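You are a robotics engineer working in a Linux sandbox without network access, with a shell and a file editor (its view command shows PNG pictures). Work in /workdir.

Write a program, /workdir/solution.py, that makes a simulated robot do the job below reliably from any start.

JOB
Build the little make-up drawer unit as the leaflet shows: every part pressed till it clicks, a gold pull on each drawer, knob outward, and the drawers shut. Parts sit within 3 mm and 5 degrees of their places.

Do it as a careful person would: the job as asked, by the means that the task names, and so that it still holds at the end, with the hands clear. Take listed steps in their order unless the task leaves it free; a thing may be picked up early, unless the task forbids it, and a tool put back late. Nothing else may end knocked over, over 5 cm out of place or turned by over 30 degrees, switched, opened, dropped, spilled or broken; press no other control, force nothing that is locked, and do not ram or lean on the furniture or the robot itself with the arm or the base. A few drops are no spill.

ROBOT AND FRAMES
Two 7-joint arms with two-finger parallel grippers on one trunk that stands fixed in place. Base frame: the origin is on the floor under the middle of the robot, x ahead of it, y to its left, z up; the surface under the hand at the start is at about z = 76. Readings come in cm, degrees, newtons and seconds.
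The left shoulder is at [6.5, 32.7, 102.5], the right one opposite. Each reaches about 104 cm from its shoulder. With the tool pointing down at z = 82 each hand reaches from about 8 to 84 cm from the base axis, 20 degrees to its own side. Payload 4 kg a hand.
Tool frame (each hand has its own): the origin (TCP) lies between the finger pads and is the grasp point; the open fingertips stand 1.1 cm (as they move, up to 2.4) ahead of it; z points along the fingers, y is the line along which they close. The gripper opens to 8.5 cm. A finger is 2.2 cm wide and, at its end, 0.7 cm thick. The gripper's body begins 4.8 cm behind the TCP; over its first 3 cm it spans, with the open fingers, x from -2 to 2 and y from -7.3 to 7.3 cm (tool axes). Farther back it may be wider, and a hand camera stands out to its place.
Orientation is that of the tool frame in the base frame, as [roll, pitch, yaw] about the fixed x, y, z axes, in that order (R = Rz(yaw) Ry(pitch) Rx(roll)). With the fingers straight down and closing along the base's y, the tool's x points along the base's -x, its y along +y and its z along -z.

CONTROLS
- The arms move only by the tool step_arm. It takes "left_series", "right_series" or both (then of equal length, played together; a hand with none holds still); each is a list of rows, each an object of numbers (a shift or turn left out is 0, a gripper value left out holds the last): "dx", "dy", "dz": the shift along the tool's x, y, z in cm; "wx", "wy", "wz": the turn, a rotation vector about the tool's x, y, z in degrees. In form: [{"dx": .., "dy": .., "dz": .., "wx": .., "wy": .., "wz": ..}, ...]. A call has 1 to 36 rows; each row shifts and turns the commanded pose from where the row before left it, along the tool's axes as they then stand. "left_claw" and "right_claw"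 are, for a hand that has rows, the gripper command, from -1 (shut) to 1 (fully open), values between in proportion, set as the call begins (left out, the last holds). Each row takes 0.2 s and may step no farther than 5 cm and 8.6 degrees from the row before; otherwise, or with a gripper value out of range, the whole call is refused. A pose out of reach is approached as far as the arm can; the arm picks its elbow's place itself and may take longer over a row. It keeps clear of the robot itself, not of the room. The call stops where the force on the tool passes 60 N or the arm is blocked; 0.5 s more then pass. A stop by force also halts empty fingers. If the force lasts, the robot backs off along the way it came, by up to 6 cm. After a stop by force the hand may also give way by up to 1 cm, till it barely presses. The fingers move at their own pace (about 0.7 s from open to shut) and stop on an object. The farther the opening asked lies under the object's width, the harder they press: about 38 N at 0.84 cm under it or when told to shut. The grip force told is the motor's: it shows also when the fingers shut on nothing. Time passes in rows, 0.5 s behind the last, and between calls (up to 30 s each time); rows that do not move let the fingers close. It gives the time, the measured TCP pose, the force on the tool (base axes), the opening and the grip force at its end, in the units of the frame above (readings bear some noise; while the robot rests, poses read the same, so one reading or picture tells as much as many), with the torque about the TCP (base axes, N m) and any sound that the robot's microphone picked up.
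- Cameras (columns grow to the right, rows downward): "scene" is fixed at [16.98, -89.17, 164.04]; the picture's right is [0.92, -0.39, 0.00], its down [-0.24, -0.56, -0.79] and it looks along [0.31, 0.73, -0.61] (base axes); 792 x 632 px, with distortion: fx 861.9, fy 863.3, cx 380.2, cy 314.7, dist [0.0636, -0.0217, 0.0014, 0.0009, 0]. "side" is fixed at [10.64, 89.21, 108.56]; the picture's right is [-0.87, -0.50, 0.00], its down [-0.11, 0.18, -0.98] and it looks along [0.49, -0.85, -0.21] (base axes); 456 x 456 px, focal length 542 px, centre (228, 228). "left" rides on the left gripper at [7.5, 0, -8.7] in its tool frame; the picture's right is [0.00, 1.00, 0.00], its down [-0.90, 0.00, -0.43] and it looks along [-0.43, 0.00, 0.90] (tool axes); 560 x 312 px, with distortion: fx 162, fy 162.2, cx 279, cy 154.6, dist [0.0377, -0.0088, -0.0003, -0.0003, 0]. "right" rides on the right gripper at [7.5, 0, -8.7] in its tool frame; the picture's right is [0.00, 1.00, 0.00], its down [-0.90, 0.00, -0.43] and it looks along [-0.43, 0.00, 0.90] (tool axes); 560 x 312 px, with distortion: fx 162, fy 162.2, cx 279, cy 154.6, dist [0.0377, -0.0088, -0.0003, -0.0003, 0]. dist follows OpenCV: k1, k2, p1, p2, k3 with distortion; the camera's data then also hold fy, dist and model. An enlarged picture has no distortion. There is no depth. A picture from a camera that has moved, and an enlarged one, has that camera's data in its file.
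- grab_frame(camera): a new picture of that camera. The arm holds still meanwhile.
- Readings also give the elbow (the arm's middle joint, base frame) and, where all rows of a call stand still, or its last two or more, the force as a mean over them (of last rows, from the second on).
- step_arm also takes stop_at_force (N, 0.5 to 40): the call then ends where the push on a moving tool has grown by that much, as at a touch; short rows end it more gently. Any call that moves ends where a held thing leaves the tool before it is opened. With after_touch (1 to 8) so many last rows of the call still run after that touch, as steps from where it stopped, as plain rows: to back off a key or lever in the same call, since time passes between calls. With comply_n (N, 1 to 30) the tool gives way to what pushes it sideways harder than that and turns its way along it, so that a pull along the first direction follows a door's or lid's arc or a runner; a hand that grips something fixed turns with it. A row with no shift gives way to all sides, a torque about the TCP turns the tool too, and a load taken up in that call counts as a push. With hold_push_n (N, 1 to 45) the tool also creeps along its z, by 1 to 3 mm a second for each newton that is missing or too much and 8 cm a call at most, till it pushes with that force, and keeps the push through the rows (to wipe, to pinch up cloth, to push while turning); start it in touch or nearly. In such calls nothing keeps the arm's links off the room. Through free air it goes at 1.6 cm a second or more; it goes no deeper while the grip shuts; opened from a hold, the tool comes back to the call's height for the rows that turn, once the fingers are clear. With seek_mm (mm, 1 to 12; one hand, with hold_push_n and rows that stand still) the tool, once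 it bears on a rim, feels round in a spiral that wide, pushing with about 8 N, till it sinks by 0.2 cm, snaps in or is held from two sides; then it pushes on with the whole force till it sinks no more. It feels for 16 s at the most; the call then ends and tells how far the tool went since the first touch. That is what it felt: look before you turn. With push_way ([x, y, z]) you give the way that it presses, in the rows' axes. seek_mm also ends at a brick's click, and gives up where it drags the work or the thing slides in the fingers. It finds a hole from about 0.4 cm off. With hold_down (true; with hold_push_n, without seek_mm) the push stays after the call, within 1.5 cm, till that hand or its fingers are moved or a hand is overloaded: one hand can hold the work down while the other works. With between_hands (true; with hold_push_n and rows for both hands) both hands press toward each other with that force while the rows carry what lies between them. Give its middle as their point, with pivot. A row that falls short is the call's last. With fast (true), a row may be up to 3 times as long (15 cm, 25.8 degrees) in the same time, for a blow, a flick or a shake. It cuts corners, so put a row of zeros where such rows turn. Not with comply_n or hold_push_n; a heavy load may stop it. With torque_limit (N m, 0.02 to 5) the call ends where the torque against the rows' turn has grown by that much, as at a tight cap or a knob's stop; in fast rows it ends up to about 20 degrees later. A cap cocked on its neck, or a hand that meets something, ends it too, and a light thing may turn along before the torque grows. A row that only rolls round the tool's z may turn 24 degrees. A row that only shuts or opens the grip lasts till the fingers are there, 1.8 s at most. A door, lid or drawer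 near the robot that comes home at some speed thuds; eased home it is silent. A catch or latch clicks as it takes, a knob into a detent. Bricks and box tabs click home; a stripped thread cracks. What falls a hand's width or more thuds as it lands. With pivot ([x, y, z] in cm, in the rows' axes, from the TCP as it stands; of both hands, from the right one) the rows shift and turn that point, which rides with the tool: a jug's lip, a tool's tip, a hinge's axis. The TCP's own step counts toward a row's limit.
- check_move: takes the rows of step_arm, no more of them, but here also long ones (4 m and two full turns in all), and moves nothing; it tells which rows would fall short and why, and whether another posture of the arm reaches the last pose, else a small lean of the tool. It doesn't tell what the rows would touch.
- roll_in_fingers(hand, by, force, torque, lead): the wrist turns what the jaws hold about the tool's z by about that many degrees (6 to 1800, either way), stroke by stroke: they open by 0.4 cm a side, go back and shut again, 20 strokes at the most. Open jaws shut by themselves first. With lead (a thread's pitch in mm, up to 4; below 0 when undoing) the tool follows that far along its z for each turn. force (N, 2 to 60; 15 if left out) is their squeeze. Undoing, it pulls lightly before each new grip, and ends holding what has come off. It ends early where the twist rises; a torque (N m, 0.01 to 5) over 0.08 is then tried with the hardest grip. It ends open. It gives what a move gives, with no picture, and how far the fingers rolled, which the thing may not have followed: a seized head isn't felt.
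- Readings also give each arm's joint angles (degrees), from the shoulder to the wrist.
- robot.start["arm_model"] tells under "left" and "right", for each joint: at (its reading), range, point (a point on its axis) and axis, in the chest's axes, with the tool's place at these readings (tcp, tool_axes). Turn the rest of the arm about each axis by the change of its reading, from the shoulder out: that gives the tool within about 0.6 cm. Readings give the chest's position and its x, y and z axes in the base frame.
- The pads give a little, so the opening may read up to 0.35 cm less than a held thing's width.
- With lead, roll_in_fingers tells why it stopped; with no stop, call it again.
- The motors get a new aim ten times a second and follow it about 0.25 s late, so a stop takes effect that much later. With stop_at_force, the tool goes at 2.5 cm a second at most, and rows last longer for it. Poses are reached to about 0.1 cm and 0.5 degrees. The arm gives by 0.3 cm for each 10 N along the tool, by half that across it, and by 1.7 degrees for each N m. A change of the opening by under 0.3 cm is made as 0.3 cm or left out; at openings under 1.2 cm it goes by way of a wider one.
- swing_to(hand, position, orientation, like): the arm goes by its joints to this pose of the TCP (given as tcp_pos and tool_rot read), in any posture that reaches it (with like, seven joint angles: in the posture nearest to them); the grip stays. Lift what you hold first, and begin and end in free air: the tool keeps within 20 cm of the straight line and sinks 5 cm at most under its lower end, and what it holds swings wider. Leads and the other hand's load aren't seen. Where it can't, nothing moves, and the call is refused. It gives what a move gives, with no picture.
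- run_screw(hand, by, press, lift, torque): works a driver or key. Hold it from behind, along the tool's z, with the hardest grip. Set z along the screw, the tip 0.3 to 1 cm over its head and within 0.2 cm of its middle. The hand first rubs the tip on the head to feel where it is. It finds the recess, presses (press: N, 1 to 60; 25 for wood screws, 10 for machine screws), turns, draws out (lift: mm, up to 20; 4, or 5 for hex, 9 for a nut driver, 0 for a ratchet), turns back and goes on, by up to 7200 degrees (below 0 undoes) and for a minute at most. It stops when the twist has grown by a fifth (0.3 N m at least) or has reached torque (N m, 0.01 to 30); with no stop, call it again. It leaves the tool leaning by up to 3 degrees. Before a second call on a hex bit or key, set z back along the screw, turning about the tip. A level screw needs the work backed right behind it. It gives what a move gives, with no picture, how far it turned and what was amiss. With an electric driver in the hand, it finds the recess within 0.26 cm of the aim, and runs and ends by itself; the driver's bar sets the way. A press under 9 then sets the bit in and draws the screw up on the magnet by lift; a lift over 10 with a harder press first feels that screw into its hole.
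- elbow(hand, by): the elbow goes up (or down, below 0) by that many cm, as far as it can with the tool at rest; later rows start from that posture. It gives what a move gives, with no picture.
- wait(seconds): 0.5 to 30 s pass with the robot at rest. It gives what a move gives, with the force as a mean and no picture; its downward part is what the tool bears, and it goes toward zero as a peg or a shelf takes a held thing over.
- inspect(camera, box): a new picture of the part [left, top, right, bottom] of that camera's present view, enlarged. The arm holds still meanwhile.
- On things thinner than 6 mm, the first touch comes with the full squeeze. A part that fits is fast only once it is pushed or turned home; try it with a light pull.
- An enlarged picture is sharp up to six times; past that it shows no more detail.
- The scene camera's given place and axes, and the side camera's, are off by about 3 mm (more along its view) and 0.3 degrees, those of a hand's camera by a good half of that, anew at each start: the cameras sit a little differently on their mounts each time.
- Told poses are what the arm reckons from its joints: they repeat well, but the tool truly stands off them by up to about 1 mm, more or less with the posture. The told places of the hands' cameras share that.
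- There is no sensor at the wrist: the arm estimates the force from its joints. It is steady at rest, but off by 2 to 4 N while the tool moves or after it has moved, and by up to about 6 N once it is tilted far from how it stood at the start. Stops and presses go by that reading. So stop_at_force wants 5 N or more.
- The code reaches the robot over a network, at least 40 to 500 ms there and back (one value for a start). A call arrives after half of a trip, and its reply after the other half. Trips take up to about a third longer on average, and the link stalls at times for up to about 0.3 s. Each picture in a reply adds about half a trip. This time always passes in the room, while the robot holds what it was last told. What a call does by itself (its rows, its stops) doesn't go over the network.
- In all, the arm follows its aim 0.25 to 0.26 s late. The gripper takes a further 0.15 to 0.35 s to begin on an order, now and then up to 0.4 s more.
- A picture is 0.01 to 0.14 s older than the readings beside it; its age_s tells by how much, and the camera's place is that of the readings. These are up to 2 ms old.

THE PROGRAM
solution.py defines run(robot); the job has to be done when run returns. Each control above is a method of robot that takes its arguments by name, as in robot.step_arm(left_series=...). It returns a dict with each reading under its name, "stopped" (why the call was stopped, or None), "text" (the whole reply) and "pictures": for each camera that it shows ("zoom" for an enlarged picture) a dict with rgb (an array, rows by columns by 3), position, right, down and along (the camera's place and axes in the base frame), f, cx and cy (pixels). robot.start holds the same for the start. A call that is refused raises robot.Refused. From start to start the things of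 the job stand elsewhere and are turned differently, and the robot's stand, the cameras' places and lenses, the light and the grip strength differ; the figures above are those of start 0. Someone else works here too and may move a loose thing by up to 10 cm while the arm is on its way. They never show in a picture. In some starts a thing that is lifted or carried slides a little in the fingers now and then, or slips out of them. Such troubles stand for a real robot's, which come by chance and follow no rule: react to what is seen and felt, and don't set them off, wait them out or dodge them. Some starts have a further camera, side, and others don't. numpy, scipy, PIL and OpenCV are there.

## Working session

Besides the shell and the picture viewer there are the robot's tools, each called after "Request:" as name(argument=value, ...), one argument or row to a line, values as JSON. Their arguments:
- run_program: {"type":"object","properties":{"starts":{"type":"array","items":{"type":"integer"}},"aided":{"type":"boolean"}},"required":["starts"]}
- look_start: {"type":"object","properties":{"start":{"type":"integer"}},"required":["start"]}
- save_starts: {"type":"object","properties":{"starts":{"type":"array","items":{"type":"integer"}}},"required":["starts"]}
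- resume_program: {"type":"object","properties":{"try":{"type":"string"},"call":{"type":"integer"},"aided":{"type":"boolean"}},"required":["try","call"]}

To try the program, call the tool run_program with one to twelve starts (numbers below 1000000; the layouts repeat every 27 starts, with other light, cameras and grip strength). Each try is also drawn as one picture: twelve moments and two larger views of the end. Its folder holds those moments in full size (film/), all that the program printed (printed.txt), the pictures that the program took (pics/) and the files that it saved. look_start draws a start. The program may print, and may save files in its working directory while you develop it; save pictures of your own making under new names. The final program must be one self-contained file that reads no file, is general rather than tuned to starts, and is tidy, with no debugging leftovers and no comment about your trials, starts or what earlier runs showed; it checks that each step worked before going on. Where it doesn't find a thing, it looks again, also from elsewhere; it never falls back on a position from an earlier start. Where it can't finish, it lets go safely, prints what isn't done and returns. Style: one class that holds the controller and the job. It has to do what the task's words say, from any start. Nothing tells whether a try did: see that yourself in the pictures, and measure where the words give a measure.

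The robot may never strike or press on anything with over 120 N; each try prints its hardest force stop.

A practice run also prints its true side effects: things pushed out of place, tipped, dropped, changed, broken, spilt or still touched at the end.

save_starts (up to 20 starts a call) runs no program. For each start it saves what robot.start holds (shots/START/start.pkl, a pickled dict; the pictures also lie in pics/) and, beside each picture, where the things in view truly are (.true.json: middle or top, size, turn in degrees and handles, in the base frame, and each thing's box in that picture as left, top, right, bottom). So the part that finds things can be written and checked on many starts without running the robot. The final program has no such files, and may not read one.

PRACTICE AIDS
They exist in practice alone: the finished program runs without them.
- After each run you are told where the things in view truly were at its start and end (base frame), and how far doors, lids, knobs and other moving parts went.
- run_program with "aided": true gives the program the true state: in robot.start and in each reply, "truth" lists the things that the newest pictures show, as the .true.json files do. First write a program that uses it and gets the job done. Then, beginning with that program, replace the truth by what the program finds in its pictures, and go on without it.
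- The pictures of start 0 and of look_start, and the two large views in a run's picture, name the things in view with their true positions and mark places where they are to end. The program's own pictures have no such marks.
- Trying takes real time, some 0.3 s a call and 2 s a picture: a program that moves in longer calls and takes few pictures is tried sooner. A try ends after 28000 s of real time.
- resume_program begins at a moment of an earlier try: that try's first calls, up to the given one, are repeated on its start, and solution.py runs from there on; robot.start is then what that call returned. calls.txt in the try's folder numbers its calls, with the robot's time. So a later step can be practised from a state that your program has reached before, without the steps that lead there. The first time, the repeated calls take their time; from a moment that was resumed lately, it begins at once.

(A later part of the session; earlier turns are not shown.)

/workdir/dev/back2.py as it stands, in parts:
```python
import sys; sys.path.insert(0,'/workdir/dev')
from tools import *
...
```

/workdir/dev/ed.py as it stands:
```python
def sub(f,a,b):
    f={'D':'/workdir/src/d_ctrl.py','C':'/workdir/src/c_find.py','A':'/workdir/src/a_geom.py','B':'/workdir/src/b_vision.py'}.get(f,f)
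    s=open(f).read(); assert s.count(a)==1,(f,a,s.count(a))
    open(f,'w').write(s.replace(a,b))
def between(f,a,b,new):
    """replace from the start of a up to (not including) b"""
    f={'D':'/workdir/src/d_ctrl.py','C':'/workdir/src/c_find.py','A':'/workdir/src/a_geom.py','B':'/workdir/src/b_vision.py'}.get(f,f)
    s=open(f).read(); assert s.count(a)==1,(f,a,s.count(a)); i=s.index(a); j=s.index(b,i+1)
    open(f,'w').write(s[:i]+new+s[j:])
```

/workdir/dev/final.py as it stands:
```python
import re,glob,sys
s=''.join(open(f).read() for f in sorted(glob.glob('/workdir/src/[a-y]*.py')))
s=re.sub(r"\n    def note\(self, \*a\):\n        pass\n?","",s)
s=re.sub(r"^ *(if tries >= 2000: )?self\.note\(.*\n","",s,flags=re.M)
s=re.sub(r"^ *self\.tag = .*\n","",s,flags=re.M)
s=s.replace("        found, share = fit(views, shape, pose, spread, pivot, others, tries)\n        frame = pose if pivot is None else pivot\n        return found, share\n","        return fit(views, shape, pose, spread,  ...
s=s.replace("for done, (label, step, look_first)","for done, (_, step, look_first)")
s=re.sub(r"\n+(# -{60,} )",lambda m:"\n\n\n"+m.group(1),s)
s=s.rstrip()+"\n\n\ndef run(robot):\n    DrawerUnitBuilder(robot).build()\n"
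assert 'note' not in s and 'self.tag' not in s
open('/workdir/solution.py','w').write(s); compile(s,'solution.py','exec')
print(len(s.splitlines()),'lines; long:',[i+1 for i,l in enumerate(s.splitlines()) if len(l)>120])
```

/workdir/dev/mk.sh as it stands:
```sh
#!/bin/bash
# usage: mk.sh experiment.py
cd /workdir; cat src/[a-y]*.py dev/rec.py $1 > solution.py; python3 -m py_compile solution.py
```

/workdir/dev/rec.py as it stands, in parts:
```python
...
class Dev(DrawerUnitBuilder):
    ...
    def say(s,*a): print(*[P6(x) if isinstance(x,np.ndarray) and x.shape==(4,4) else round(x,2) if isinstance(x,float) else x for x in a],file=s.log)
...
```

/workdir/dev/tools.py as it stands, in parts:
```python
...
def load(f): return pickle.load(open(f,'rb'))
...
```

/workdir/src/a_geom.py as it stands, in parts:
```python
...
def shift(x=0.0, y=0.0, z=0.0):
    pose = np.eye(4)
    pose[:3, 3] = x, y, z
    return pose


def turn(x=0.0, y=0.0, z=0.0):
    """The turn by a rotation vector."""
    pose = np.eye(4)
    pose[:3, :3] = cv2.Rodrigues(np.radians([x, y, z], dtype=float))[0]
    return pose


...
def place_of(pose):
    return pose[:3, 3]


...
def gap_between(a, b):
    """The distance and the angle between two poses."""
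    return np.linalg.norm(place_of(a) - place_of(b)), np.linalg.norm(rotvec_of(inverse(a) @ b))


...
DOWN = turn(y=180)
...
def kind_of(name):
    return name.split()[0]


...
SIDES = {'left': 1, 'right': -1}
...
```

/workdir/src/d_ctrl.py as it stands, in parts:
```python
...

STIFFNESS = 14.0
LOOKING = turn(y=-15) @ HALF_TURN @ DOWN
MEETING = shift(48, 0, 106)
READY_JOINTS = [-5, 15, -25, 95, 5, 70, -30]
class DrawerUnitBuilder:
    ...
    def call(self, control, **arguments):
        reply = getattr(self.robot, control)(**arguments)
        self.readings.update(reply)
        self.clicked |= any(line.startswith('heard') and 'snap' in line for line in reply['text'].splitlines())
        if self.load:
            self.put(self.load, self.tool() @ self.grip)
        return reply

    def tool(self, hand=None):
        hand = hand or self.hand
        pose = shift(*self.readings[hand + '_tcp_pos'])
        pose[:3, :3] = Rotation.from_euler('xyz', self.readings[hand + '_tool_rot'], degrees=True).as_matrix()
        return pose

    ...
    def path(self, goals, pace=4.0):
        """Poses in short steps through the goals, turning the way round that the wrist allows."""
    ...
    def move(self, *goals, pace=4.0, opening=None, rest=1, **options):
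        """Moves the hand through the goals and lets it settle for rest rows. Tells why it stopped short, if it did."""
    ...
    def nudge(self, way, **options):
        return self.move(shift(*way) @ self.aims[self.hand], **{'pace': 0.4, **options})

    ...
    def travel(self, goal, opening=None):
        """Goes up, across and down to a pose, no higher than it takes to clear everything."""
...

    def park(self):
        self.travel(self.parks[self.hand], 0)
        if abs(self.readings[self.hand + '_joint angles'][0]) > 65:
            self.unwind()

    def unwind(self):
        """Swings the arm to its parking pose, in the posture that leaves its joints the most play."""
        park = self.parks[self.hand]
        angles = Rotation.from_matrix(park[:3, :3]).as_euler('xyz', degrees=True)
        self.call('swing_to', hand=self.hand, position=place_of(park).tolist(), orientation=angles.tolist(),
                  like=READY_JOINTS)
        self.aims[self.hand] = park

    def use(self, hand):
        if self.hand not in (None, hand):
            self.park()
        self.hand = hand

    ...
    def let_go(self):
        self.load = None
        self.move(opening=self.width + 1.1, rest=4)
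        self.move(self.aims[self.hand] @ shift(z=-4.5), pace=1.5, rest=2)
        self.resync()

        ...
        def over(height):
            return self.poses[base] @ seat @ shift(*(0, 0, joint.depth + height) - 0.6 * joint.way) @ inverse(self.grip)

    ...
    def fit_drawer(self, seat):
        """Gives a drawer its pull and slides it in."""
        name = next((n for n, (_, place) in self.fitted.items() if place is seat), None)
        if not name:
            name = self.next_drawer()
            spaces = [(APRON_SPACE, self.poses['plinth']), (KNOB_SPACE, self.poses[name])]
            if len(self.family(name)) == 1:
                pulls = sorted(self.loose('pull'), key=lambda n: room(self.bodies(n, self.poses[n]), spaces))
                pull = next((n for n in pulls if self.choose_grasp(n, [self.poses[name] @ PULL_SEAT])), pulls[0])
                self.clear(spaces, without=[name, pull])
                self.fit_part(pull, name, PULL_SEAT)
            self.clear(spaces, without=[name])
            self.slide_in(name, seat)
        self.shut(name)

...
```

```bash
cd /workdir && ls runs/027_start110/pics | wc -l; ls runs/027_start110/pics | tail -5; cat runs/027_start110/pics/$(ls runs/027_start110/pics | grep json | tail -1); python3 - <<'EOF'
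import json,glob,numpy as np
np.set_printoptions(precision=1,suppress=True,linewidth=200)
fs=sorted(glob.glob('/workdir/runs/027_start110/pics/*.json'))
for f in fs[-75:]:
    j=json.load(open(f)); print(f.split('/')[-1],j.get('camera'),np.array(j['position']),np.round(j['along'],2))
EOF
sed -n 455,560p runs/027_start110/calls.txt | awk '{printf "%s:%s:%s ",$1,$2,substr($4,1,3)}'
```

```text
430
688_zoom.png
693_zoom.json
693_zoom.png
695_zoom.json
695_zoom.png
{"position": [62.37, 24.02, 118.03], "right": [0.0049, -1.0, 0.0023], "down": [-0.9829, -0.0043, 0.1845], "along": [-0.1844, -0.0032, -0.9829], "f": 320.2, "cx": 280.9, "cy": 259.3, "age_s": 0.045}462_zoom.json None [62.   0.5 92.4] [-0.   0.4 -0.9]
467_zoom.json None [62.  11.  89.5] [-0.   0.4 -0.9]
473_zoom.json None [62.  23.3 93.3] [ 0.2  0.4 -0.9]
478_zoom.json None [69.4 20.  90.9] [ 0.   0.4 -0.9]
483_zoom.json None [62.  11.  92.3] [ 0.   0.4 -0.9]
488_zoom.json None [62.   0.5 89.6] [-0.   0.4 -0.9]
494_zoom.json None [67.2  3.5 93.1] [ 0.   0.4 -0.9]
499_zoom.json None [55.2 12.4 90.9] [-0.   0.4 -0.9]
504_zoom.json None [72.3  8.  90.2] [-0.7 -0.  -0.8]
509_zoom.json None [60.5 24.1 90.6] [-0.  -0.7 -0.8]
510_zoom.json None [60.5 24.1 90.6] [-0.  -0.7 -0.8]
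511_zoom.json None [ 45.3 -54.6 111.4] [-0.1  0.7 -0.7]
512_zoom.json None [ 45.3 -54.6 111.4] [-0.1  0.7 -0.7]
514_zoom.json None [60.6 23.2 90.6] [-0.  -0.6 -0.8]
515_zoom.json None [60.6 23.2 90.7] [-0.  -0.6 -0.8]
516_zoom.json None [ 45.3 -54.6 111.4] [-0.1  0.7 -0.7]
517_zoom.json None [ 45.3 -54.6 111.4] [-0.1  0.7 -0.7]
530_zoom.json None [60.6 24.1 92.1] [ 0.  -0.6 -0.8]
533_zoom.json None [60.5 10.8 95.6] [-0.   0.2 -1. ]
539_zoom.json None [53.2 -7.4 97. ] [ 0.2  0.  -1. ]
540_zoom.json None [53.2 -7.4 97. ] [ 0.2  0.  -1. ]
541_zoom.json None [ 45.   40.6 111.3] [-0.1 -0.7 -0.7]
542_zoom.json None [ 45.   40.6 111.3] [-0.1 -0.7 -0.7]
544_zoom.json None [54.7 -7.2 97. ] [ 0.2  0.  -1. ]
545_zoom.json None [54.7 -7.2 97. ] [ 0.2  0.  -1. ]
546_zoom.json None [ 45.   40.6 111.3] [-0.1 -0.7 -0.7]
547_zoom.json None [ 45.   40.6 111.3] [-0.1 -0.7 -0.7]
553_zoom.json None [57.3 -7.2 97.1] [ 0.2  0.  -1. ]
554_zoom.json None [57.3 -7.2 97.1] [ 0.2  0.  -1. ]
555_zoom.json None [ 45.   40.6 111.3] [-0.1 -0.7 -0.7]
556_zoom.json None [ 45.   40.6 111.3] [-0.1 -0.7 -0.7]
558_zoom.json None [64.2 -6.9 97. ] [ 0.2  0.  -1. ]
559_zoom.json None [64.2 -6.9 97. ] [ 0.2  0.  -1. ]
560_zoom.json None [ 45.   40.6 111.3] [-0.1 -0.7 -0.7]
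561_zoom.json None [ 45.   40.6 111.3] [-0.1 -0.7 -0.7]
569_zoom.json None [ 45.   40.6 111.3] [-0.1 -0.7 -0.7]
570_zoom.json None [ 45.3 -54.6 111.5] [-0.1  0.7 -0.7]
572_zoom.json None [ 62.5 -16.9 117.9] [-0.2 -0.  -1. ]
574_zoom.json None [ 62.6 -37.9 118. ] [-0.2 -0.  -1. ]
577_zoom.json None [ 62.4   3.  117.9] [-0.2 -0.  -1. ]
579_zoom.json None [ 62.4  24.1 118. ] [-0.2 -0.  -1. ]
581_zoom.json None [63.1 32.5 92.2] [-0.5 -0.1 -0.9]
586_zoom.json None [68.8 20.  92.7] [ 0.   0.4 -0.9]
587_zoom.json None [68.8 20.  92.7] [ 0.   0.4 -0.9]
588_zoom.json None [ 45.2 -54.6 111.5] [-0.1  0.7 -0.7]
589_zoom.json None [ 45.2 -54.6 111.5] [-0.1  0.7 -0.7]
592_zoom.json None [68.9 18.9 91.3] [-0.   0.5 -0.8]
593_zoom.json None [68.9 18.9 91.3] [-0.   0.5 -0.8]
594_zoom.json None [ 45.2 -54.6 111.5] [-0.1  0.7 -0.7]
595_zoom.json None [ 45.2 -54.6 111.5] [-0.1  0.7 -0.7]
609_zoom.json None [63.5 18.9 88.8] [-0.   0.5 -0.8]
614_zoom.json None [ 62.4   3.1 118.1] [-0.2 -0.  -1. ]
616_zoom.json None [ 62.3  24.1 118. ] [-0.2 -0.  -1. ]
619_zoom.json None [ 62.5 -16.9 117.9] [-0.2  0.  -1. ]
621_zoom.json None [ 62.5 -37.9 118. ] [-0.2 -0.  -1. ]
625_zoom.json None [ 56.1  21.2 109.3] [-0.2 -0.  -1. ]
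627_zoom.json None [ 62.   33.3 109.3] [-0.2 -0.  -1. ]
629_zoom.json None [46.1 27.3 83.3] [ 0.9  0.  -0.3]
634_zoom.json None [63.5 19.6 93.6] [ 0.  -0.3 -0.9]
642_zoom.json None [ 62.4   3.  118. ] [-0.2  0.  -1. ]
644_zoom.json None [ 62.4  24.1 118. ] [-0.2  0.  -1. ]
650_zoom.json None [ 62.4   2.9 117.9] [-0.2  0.  -1. ]
652_zoom.json None [ 62.4  23.9 118. ] [-0.2  0.  -1. ]
657_zoom.json None [ 62.3   3.  118. ] [-0.2 -0.  -1. ]
659_zoom.json None [ 62.3  24.  118. ] [-0.2 -0.  -1. ]
664_zoom.json None [ 62.2   2.9 118. ] [-0.2  0.  -1. ]
666_zoom.json None [ 62.3  23.9 118. ] [-0.2  0.  -1. ]
671_zoom.json None [ 62.5   3.  118. ] [-0.2  0.  -1. ]
673_zoom.json None [ 62.3  24.1 118. ] [-0.2  0.  -1. ]
679_zoom.json None [ 62.4   3.  117.8] [-0.2  0.  -1. ]
681_zoom.json None [ 62.4  24.  117.9] [-0.2  0.  -1. ]
686_zoom.json None [ 62.4   3.  117.8] [-0.2  0.  -1. ]
688_zoom.json None [ 62.3  24.1 117.9] [-0.2 -0.  -1. ]
693_zoom.json None [ 62.4   3.  118. ] [-0.2 -0.  -1. ]
695_zoom.json None [ 62.4  24.  118. ] [-0.2 -0.  -1. ]
455:965.4:ins 456:965.8:ins 457:966.2:ins 458:966.6:ins 459:968.1:ste 460:968.4:ins 461:968.8:ins 462:969.2:ins 463:969.6:ins 464:970.9:ste 465:972.1:ste 466:973.3:ste 467:974.4:ste 468:976.0:ste 469:977.4:ste 470:978.8:ste 471:980.1:ste 472:981.3:ste 473:983.2:ste 474:985.0:ste 475:985.2:ins 476:989.0:ste 477:995.5:ste 478:995.8:ins 479:999.0:ste 480:1001.1:ste 481:1002.7:ste 482:1012.3:ste 483:1013.9:ste 484:1014.1:ins 485:1014.5:ins 486:1014.9:ins 487:1015.4:ins 488:1017.1:ste 489:1017.4:ins 490:1017.8:ins 491:1018.2:ins 492:1018.6:ins 493:1020.0:ste 494:1021.1:ste 495:1022.3:ste 496:1023.5:ste 497:1025.3:ste 498:1025.5:ins 499:1025.9:ins 500:1026.5:ins 501:1027.2:ins 502:1030.3:ste 503:1030.6:ins 504:1031.0:ins 505:1031.5:ins 506:1031.9:ins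 507:1033.5:ste 508:1034.8:ste 509:1036.2:ste 510:1038.2:ste 511:1040.0:ste 512:1044.8:ste 513:1045.0:ins 514:1045.6:ins 515:1049.9:ste 516:1050.1:ins 517:1053.0:ste 518:1053.3:ins 519:1057.4:ste 520:1061.4:ste 521:1061.7:ins 522:1064.6:ste 523:1064.9:ins 524:1072.7:ste 525:1073.0:ins 526:1076.1:ste 527:1078.5:ste 528:1080.0:ste 529:1084.4:ste 530:1084.7:ins 531:1085.1:ins 532:1085.5:ins 533:1085.9:ins 534:1087.7:ste 535:1088.0:ins 536:1088.4:ins 537:1088.8:ins 538:1089.2:ins 539:1090.6:ste 540:1091.7:ste 541:1092.9:ste 542:1094.1:ste 543:1095.7:ste 544:1097.0:ste 545:1098.4:ste 546:1099.8:ste 547:1101.1:ste 548:1102.5:ste 549:1104.2:ste 550:1106.2:ste 551:1109.9:ste 552:1110.2:ins 553:1112.5:ste 554:1114.9:ste 555:1116.7:ste 556:1120.9:ste 557:1121.2:ins 558:1124.1:ste 559:1124.3:ins 560:1129.0:ste 
```

```bash
cd /workdir && sed -n 560,639p runs/027_start110/calls.txt | awk '{printf "%s:%s:%s ",$1,$2,substr($4,1,3)}'; cat > dev/probe.py <<'EOF'

def main(b):
    b.say(b.robot.start['text']) if 'text' in b.robot.start else None
    b.hand='left'
    b.say({k:v for k,v in b.robot.start.items() if 'joint' in k or 'tcp' in k or 'rot' in k})
    b.say(b.robot.start['arm_model']['left'] if 'arm_model' in b.robot.start else None)
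    board=shift(66.5,-7,76.8)
    b.parks = {hand: board @ shift(-24, 38 * side, 29) @ turn(x=-20 * side) @ turn(z=70 * side - 180) @ DOWN for hand, side in SIDES.items()}
    b.say(b.move(b.parks['left'],rest=2))
    b.say(b.readings['text'])
    b.unwind()
    b.say(b.readings['text'])
class Dev(Dev):
    def __init__(s,robot):
        robot.start.setdefault('pictures',{})
        for h in SIDES: robot.start['pictures'].setdefault(h,None)
        super().__init__(robot)
EOF
bash dev/mk.sh dev/probe.py
```

```text
560:1129.0:ste 561:1133.0:ste 562:1133.3:ins 563:1136.2:ste 564:1136.5:ins 565:1144.8:ste 566:1148.8:ste 567:1149.0:ins 568:1151.5:ste 569:1151.8:ins 570:1165.3:ste 571:1165.5:ins 572:1168.7:ste 573:1171.0:ste 574:1172.6:ste 575:1178.4:ste 576:1178.7:ins 577:1181.0:ste 578:1183.4:ste 579:1185.1:ste 580:1199.1:ste 581:1201.3:ste 582:1202.2:ste 583:1206.0:ste 584:1206.3:ins 585:1209.2:ste 586:1209.5:ins 587:1213.4:ste 588:1215.6:ste 589:1216.5:ste 590:1220.2:ste 591:1220.4:ins 592:1223.3:ste 593:1223.6:ins 594:1227.3:ste 595:1229.5:ste 596:1230.4:ste 597:1234.0:ste 598:1234.3:ins 599:1237.2:ste 600:1237.5:ins 601:1241.4:ste 602:1243.6:ste 603:1244.5:ste 604:1248.1:ste 605:1248.4:ins 606:1251.3:ste 607:1251.6:ins 608:1255.5:ste 609:1257.7:ste 610:1258.7:ste 611:1262.3:ste 612:1262.5:ins 613:1265.5:ste 614:1265.8:ins 615:1269.5:ste 616:1271.6:ste 617:1272.6:ste 618:1276.2:ste 619:1276.5:ins 620:1279.4:ste 621:1279.6:ins 622:1283.6:ste 623:1285.7:ste 624:1286.9:ste 625:1290.5:ste 626:1290.8:ins 627:1293.7:ste 628:1294.0:ins 629:1297.9:ste 630:1300.0:ste 631:1301.2:ste 632:1304.8:ste 633:1305.1:ins 634:1308.0:ste 635:1308.3:ins 636:1312.3:ste 637:1314.4:ste 638:1315.4:ste 639:1317.2:ste 
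```

Request:
resume_program(
  try="027_start110",
  call=586,
)

```text
start 110: the program ran to its end; ended at 1230 s after 2 calls; force stops 0; side effects: none; picture: runs/028_start110/film.png
truly, at the start (base frame, cm): pink drawer middle [60.1, 10.5, 78.4], turned -90.0 degrees; pink drawer middle [72.9, 10.5, 78.4], turned -90.0 degrees; pink drawer middle [69.4, 28.0, 78.4], turned -117.0 degrees; ribbed side panel middle [72.7, -37.3, 83.0], turned -90.0 degrees; ribbed side panel middle [72.7, -42.8, 83.0], turned -90.0 degrees; plain back panel middle [74.3, -26.5, 83.0], turned -90.0 degrees; cream top tray middle [61.1, -26.5, 79.5], turned -90.0 degrees; divider middle [60.3, -40.5, 78.6], turned -90.0 degrees; gold drawer pull middle [55.2, 31.1, 77.7], turned 12.0 degrees; gold drawer pull middle [63.8, -2.1, 77.7], turned 68.0 degrees; gold drawer pull middle [57.3, -1.7, 77.7], turned 136.0 degrees; drawer kit board middle [66.5, -7.0, 77.2], turned -90.0 degrees; cream plinth middle [72.6, -7.0, 77.7], turned -90.0 degrees
truly, at the end (base frame, cm): pink drawer middle [72.0, -6.6, 80.0], turned -88.0 degrees; pink drawer middle [72.0, -6.6, 83.5], turned -88.0 degrees; pink drawer middle [74.3, 27.5, 78.4], turned -90.0 degrees; ribbed side panel middle [71.6, -0.9, 83.6], turned -88.0 degrees; ribbed side panel middle [72.0, -12.4, 83.6], turned -88.0 degrees; plain back panel middle [77.0, -6.4, 83.6], turned -88.0 degrees; cream top tray middle [60.7, -26.4, 79.5], turned -90.0 degrees; divider middle [60.3, -40.5, 78.6], turned -90.0 degrees; gold drawer pull middle [63.6, 17.0, 78.0], turned -1.0 degrees; gold drawer pull middle [66.8, -6.8, 80.7], turned -89.0 degrees; gold drawer pull middle [66.8, -6.8, 84.2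], turned -88.0 degrees
```

```bash
cd /workdir; cat runs/028_start110/log.txt | cut -c1-900
```

```text
1.98 times; it has an f, cx and cy of its own
{'left_tcp_pos': [57.41, 24.08, 107.68], 'left_tool_rot': [-179.9, -15.0, 0.1], 'left_joint angles': [56.5, 51.9, 107.5, 82.0, 118.5, -96.6, -144.1], 'right_tcp_pos': [42.57, -44.99, 105.74], 'right_tool_rot': [-173.1, 18.6, -68.7], 'right_joint angles': [-35.4, 17.5, -5.1, 86.9, -15.4, 86.2, -37.1]}
{'at': [6.79, 18.4, -29.67, 77.49, 8.99, 86.44, 144.26], 'range': [[-175.0, 175.0], [-126.0, 126.0], [-175.0, 175.0], [2.0, 145.0], [-175.0, 175.0], [-117.0, 117.0], [-175.0, 175.0]], 'point': [[6.0, 33.0, -12.84], [6.06, 33.53, 0.0], [12.73, 33.38, 19.96], [18.97, 32.08, 40.02], [35.49, 19.41, 38.83], [44.05, 13.22, 38.17], [44.04, 13.2, 21.42]], 'axis': [[0.0, 0.0, -1.0], [0.1183, 0.993, 0.0], [0.3135, -0.0374, 0.9489], [0.5692, 0.8072, -0.1563], [0.81, -0.5832, -0.0622], [0.5843, 0.8115, -0.0004], [-0.0003, -0.0003, -1.0]], 'slides': [False, False, False, False, False, False, False], 'tcp': [44.04, 13.2, 7.22], 'tool_axes': [[-1.0, 0.0002, 0.0003], [0.0002, 1.0, -0.0003], [-0.0003, -0.0003, -1.0]]}
  #1 l t=1212.6 n=14  p=[44.93, 29.95, 106.0] r=[168.6, 12.3, 56.4] F=[-0.4, 1.6, -0.1] w=3.48 q=[44, 51, 114, 96, 123, -118, -175]  ['left hand out of reach, approached as far as the arm can: row 11 (row 11: joint 6, 7 at its end (1 is at the shoulder); short by 1.1 cm and 6.0 degrees)']
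out of reach
time: 1212.6
left_tcp_pos: [44.93, 29.95, 106.0]
left_tool_rot: [168.6, 12.3, 56.4]
left_ft_force: [-0.4, 1.6, -0.1]
left_wrist_torque: [-0.38, -0.22, -0.01]
left_width: 3.48
left_gripper_force: 0.1
left_joint angles: [44.4, 50.9, 113.8, 96.4, 122.6, -117.5, -175.3]
left_elbow: [30.61, 10.9, 128.49]
left hand out of reach, approached as far as the arm can: row 11 (row 11: joint 6, 7 at its end (1 is at the shoulder); short by 1.1 cm and 6.0 degrees)
right_tcp_pos: [42.56, -45.0, 105.74]
right_tool_rot: [-173.1, 18.5, -68.8]
right_ft_force: [-0.3, 1.5, 1.8]
right_wrist_torque: [-0.04, -0.23, 0.01]
right_width: 0.0
right_gripper_force: 29.9
right_joint angles: [-35.4, 17.5, -5.1, 86.9, -15.4, 86.2, -37.0]
right_elbow: [16.01, -40.71, 142.61]
left joints allow a turn about the tool's z of: [360.0, 0.0]
chest position: [0.0, -0.0, 102.47]
chest axes: [[1.0, 0.0, 0.0], [0.0, 1.0, 0.0], [0.0, 0.0, 1.0]]
  #2 l t=1229.5 n=0  p=[42.51, 31.02, 105.81] r=[172.8, 18.7, 68.7] F=[-0.7, -0.4, 0.2] w=3.48 q=[-21, 10, -10, 96, -18, 78, -53]  
time: 1229.5
left_tcp_pos: [42.51, 31.02, 105.81]
left_tool_rot: [172.8, 18.7, 68.7]
left_ft_force: [-0.7, -0.4, 0.2]
left_wrist_torque: [-0.02, -0.32, -0.06]
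left_width: 3.48
left_gripper_force: 0.1
left_joint angles: [-21.4, 10.5, -9.6, 96.3, -18.2, 78.2, -53.4]
left_elbow: [12.8, 36.3, 143.9]
right_tcp_pos: [42.56, -45.0, 105.74]
right_tool_rot: [-173.1, 18.6, -68.8]
right_ft_force: [-1.7, 2.9, 1.2]
right_wrist_torque: [-0.25, -0.29, -0.03]
right_width: 0.0
right_gripper_force: 30.6
right_joint angles: [-35.4, 17.5, -5.1, 86.9, -15.4, 86.2, -37.0]
right_elbow: [16.01, -40.71, 142.61]
chest position: [0.0, -0.0, 102.47]
chest axes: [[1.0, 0.0, 0.0], [0.0, 1.0, 0.0], [0.0, 0.0, 1.0]]
```

```bash
cd /workdir && cat > /tmp/e.py <<'EOF'
import sys; sys.path.insert(0,'/workdir/dev')
from ed import *
between('D',"    def park(self):","    def use(self, hand):",
'''    def is_wound(self):
        """Whether the shoulder has turned far round or the wrist has flipped over."""
        joints = self.readings[self.hand + '_joint angles']
        return abs(joints[0]) > 65 or joints[5] < 0

    def park(self):
        with suppress(RuntimeError):
            self.travel(self.parks[self.hand], 0)
        if self.is_wound() or max(gap_between(self.tool(), self.parks[self.hand])) > 3:
            self.unwind()

    def unwind(self):
        """Lifts the hand and swings it to its parking pose, in the posture that leaves the joints the most play."""
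        park = self.parks[self.hand]
        if self.tool()[2, 3] < SWING_HEIGHT + 3:
            self.nudge([0, 0, SWING_HEIGHT + 6 - self.tool()[2, 3]], pace=2.0)
        if self.tool()[2, 3] < SWING_HEIGHT:
            raise RuntimeError(f'the {self.hand} hand cannot be lifted clear')
        angles = Rotation.from_matrix(park[:3, :3]).as_euler('xyz', degrees=True)
        self.call('swing_to', hand=self.hand, position=place_of(park).tolist(), orientation=angles.tolist(),
                  like=READY_JOINTS)
        self.aims[self.hand] = park

''')
sub('D',"STIFFNESS = 14.0\n","STIFFNESS = 14.0\nSWING_HEIGHT = 100.0\n")
sub('D',"""        if not name:
            self.let_go()
        elif kind_of(name) in kinds:
""","""        if not name:
            self.let_go()
        if self.is_wound() and (not name or kind_of(name) == 'pull'):
            self.unwind()
        if name and kind_of(name) in kinds:
""")
EOF
python3 /tmp/e.py; python3 - <<'EOF'
import pickle,glob
for f in sorted(glob.glob('/workdir/shots/*/start.pkl')):
    s=pickle.load(open(f,'rb')); print(f.split('/')[-2],s['left_tcp_pos'][2],s['right_tcp_pos'][2],end=' | ')
EOF
echo; python3 - <<'EOF'
import glob,re,numpy as np
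# how often the wrist flipped or came near it in logged runs
for f in sorted(glob.glob('/workdir/runs/0[12][0-9]_start*/log.txt')):
    q=[list(map(int,m.split(','))) for m in re.findall(r'q=\[([^]]*)\]',open(f).read())]
    if q and min(x[5] for x in q)<8: print(f.split('/')[-2],min(x[5] for x in q),sum(x[5]<0 for x in q))
EOF
```

```text
0 108.97 110.89 | 1 109.11 110.7 | 10 109.33 104.47 | 11 105.93 100.79 | 12 106.05 102.29 | 13 102.23 108.76 | 14 106.51 107.14 | 15 111.02 102.51 | 16 106.91 105.41 | 17 100.88 104.11 | 18 110.65 107.22 | 19 103.16 102.94 | 2 104.4 104.42 | 20 107.04 103.28 | 21 103.04 105.99 | 22 105.27 105.33 | 23 103.03 107.69 | 24 104.06 110.99 | 25 106.2 110.95 | 26 102.84 101.63 | 3 106.67 104.08 | 4 105.46 102.77 | 5 108.68 110.95 | 6 102.64 104.61 | 7 106.82 103.7 | 8 106.39 103.74 | 9 105.82 111.58 | 
010_start19 -10 1
010_start2 -6 1
010_start9 -10 1
013_start21 5 0
016_start6 5 0
017_start14 -12 8
017_start18 3 0
017_start2 -16 12
017_start21 -12 7
017_start23 -23 5
017_start24 -7 12
017_start3 -8 5
017_start4 -20 4
017_start7 -10 4
019_start0 -18 4
019_start1 -83 24
019_start10 -12 4
019_start12 -87 36
019_start13 -14 4
019_start15 -16 8
019_start16 -20 4
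019_start24 -85 66
019_start6 4 0
019_start9 -6 4
024_start24 -20 15
024_start71 -12 4
024_start73 -16 13
024_start74 -12 4
024_start79 -35 16
024_start8 6 0
024_start80 -15 8
025_start57 -16 21
025_start63 5 0
026_start56 -12 4
026_start63 -6 4
028_start110 -118 1
```

View /workdir/runs/027_start117/film.png

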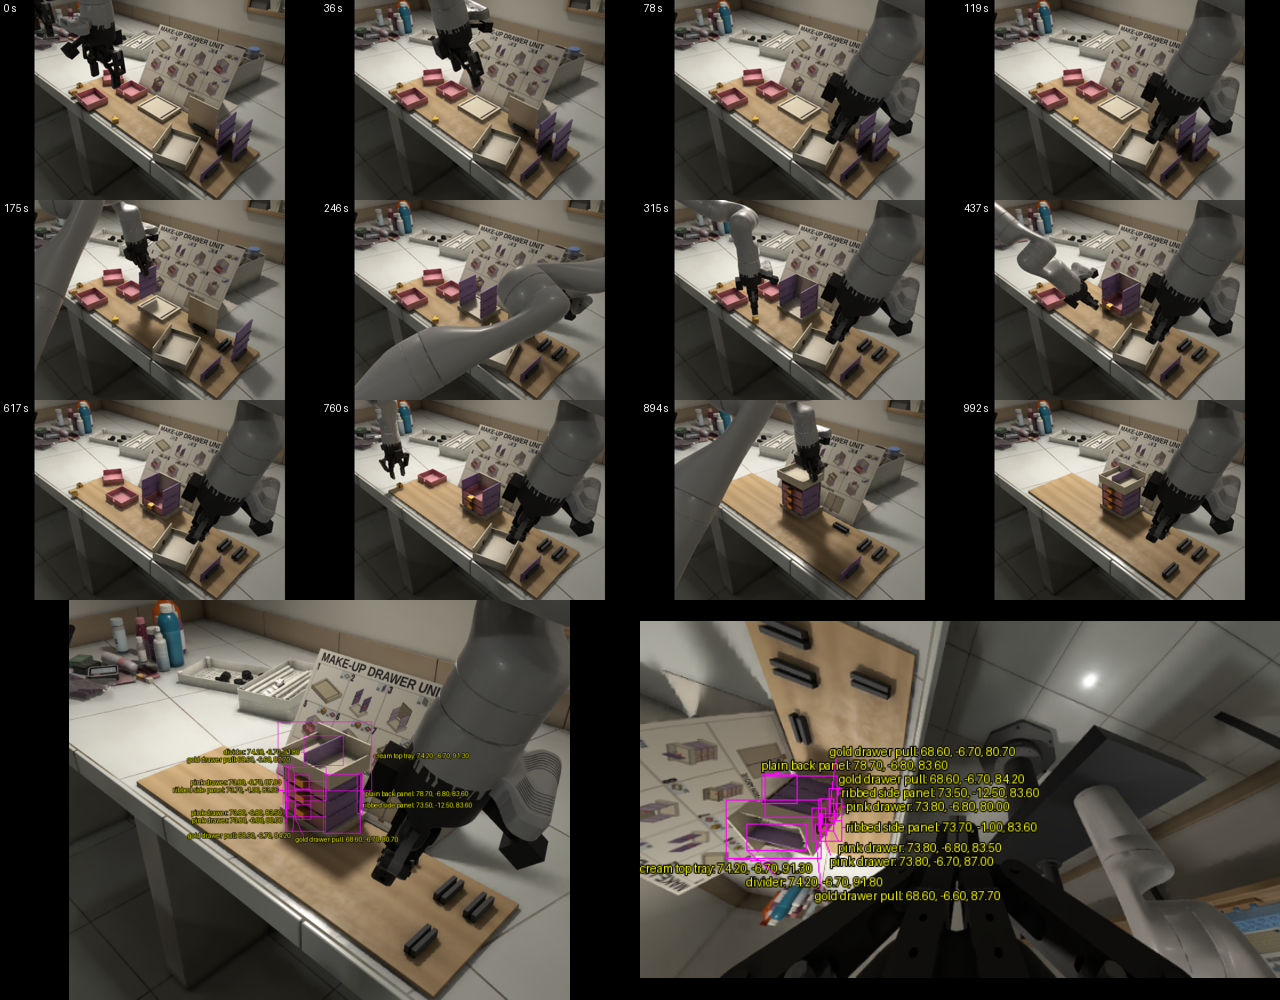

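```bash
cd /workdir && python3 - <<'EOF'
import sys; sys.path.insert(0,'/workdir/dev')
from ed import *
sub('D',"or joints[5] < 0\n","or joints[5] < -40\n")
EOF
python3 dev/final.py; python3 - <<'EOF'
import json,glob
j=json.load(open(sorted(glob.glob('/workdir/shots/0/pics/*scene*.true.json'))[0]))
print({k:v for k,v in j.items() if k!='things'})
for t in j['things'][-4:]: print(t)
EOF
```

```text
1706 lines; long: []
{'time_s': 0.0}
{'name': 'gold drawer pull', 'centre': [58.6, 14.6, 77.7], 'size': [2.4, 2.2, 1.6], 'yaw': -105.0, 'tilt': 0, 'foot_top_z': [76.9, 78.5], 'box': [357, 306, 372, 324]}
{'name': 'gold drawer pull', 'centre': [54.5, 39.0, 77.7], 'size': [2.4, 2.2, 1.6], 'yaw': 76.0, 'tilt': 0, 'foot_top_z': [76.9, 78.5], 'box': [287, 238, 299, 253]}
{'name': 'drawer kit board', 'centre': [61.5, 8.0, 77.2], 'size': [80.0, 25.0, 2.5], 'yaw': -90.0, 'tilt': 0, 'foot_top_z': [76.0, 78.5], 'box': [250, 205, 610, 560]}
{'name': 'cream plinth', 'centre': [67.6, 8.0, 77.7], 'size': [14.0, 11.2, 1.6], 'yaw': -90.0, 'tilt': 0, 'foot_top_z': [76.9, 78.5], 'box': [383, 290, 483, 363]}
```

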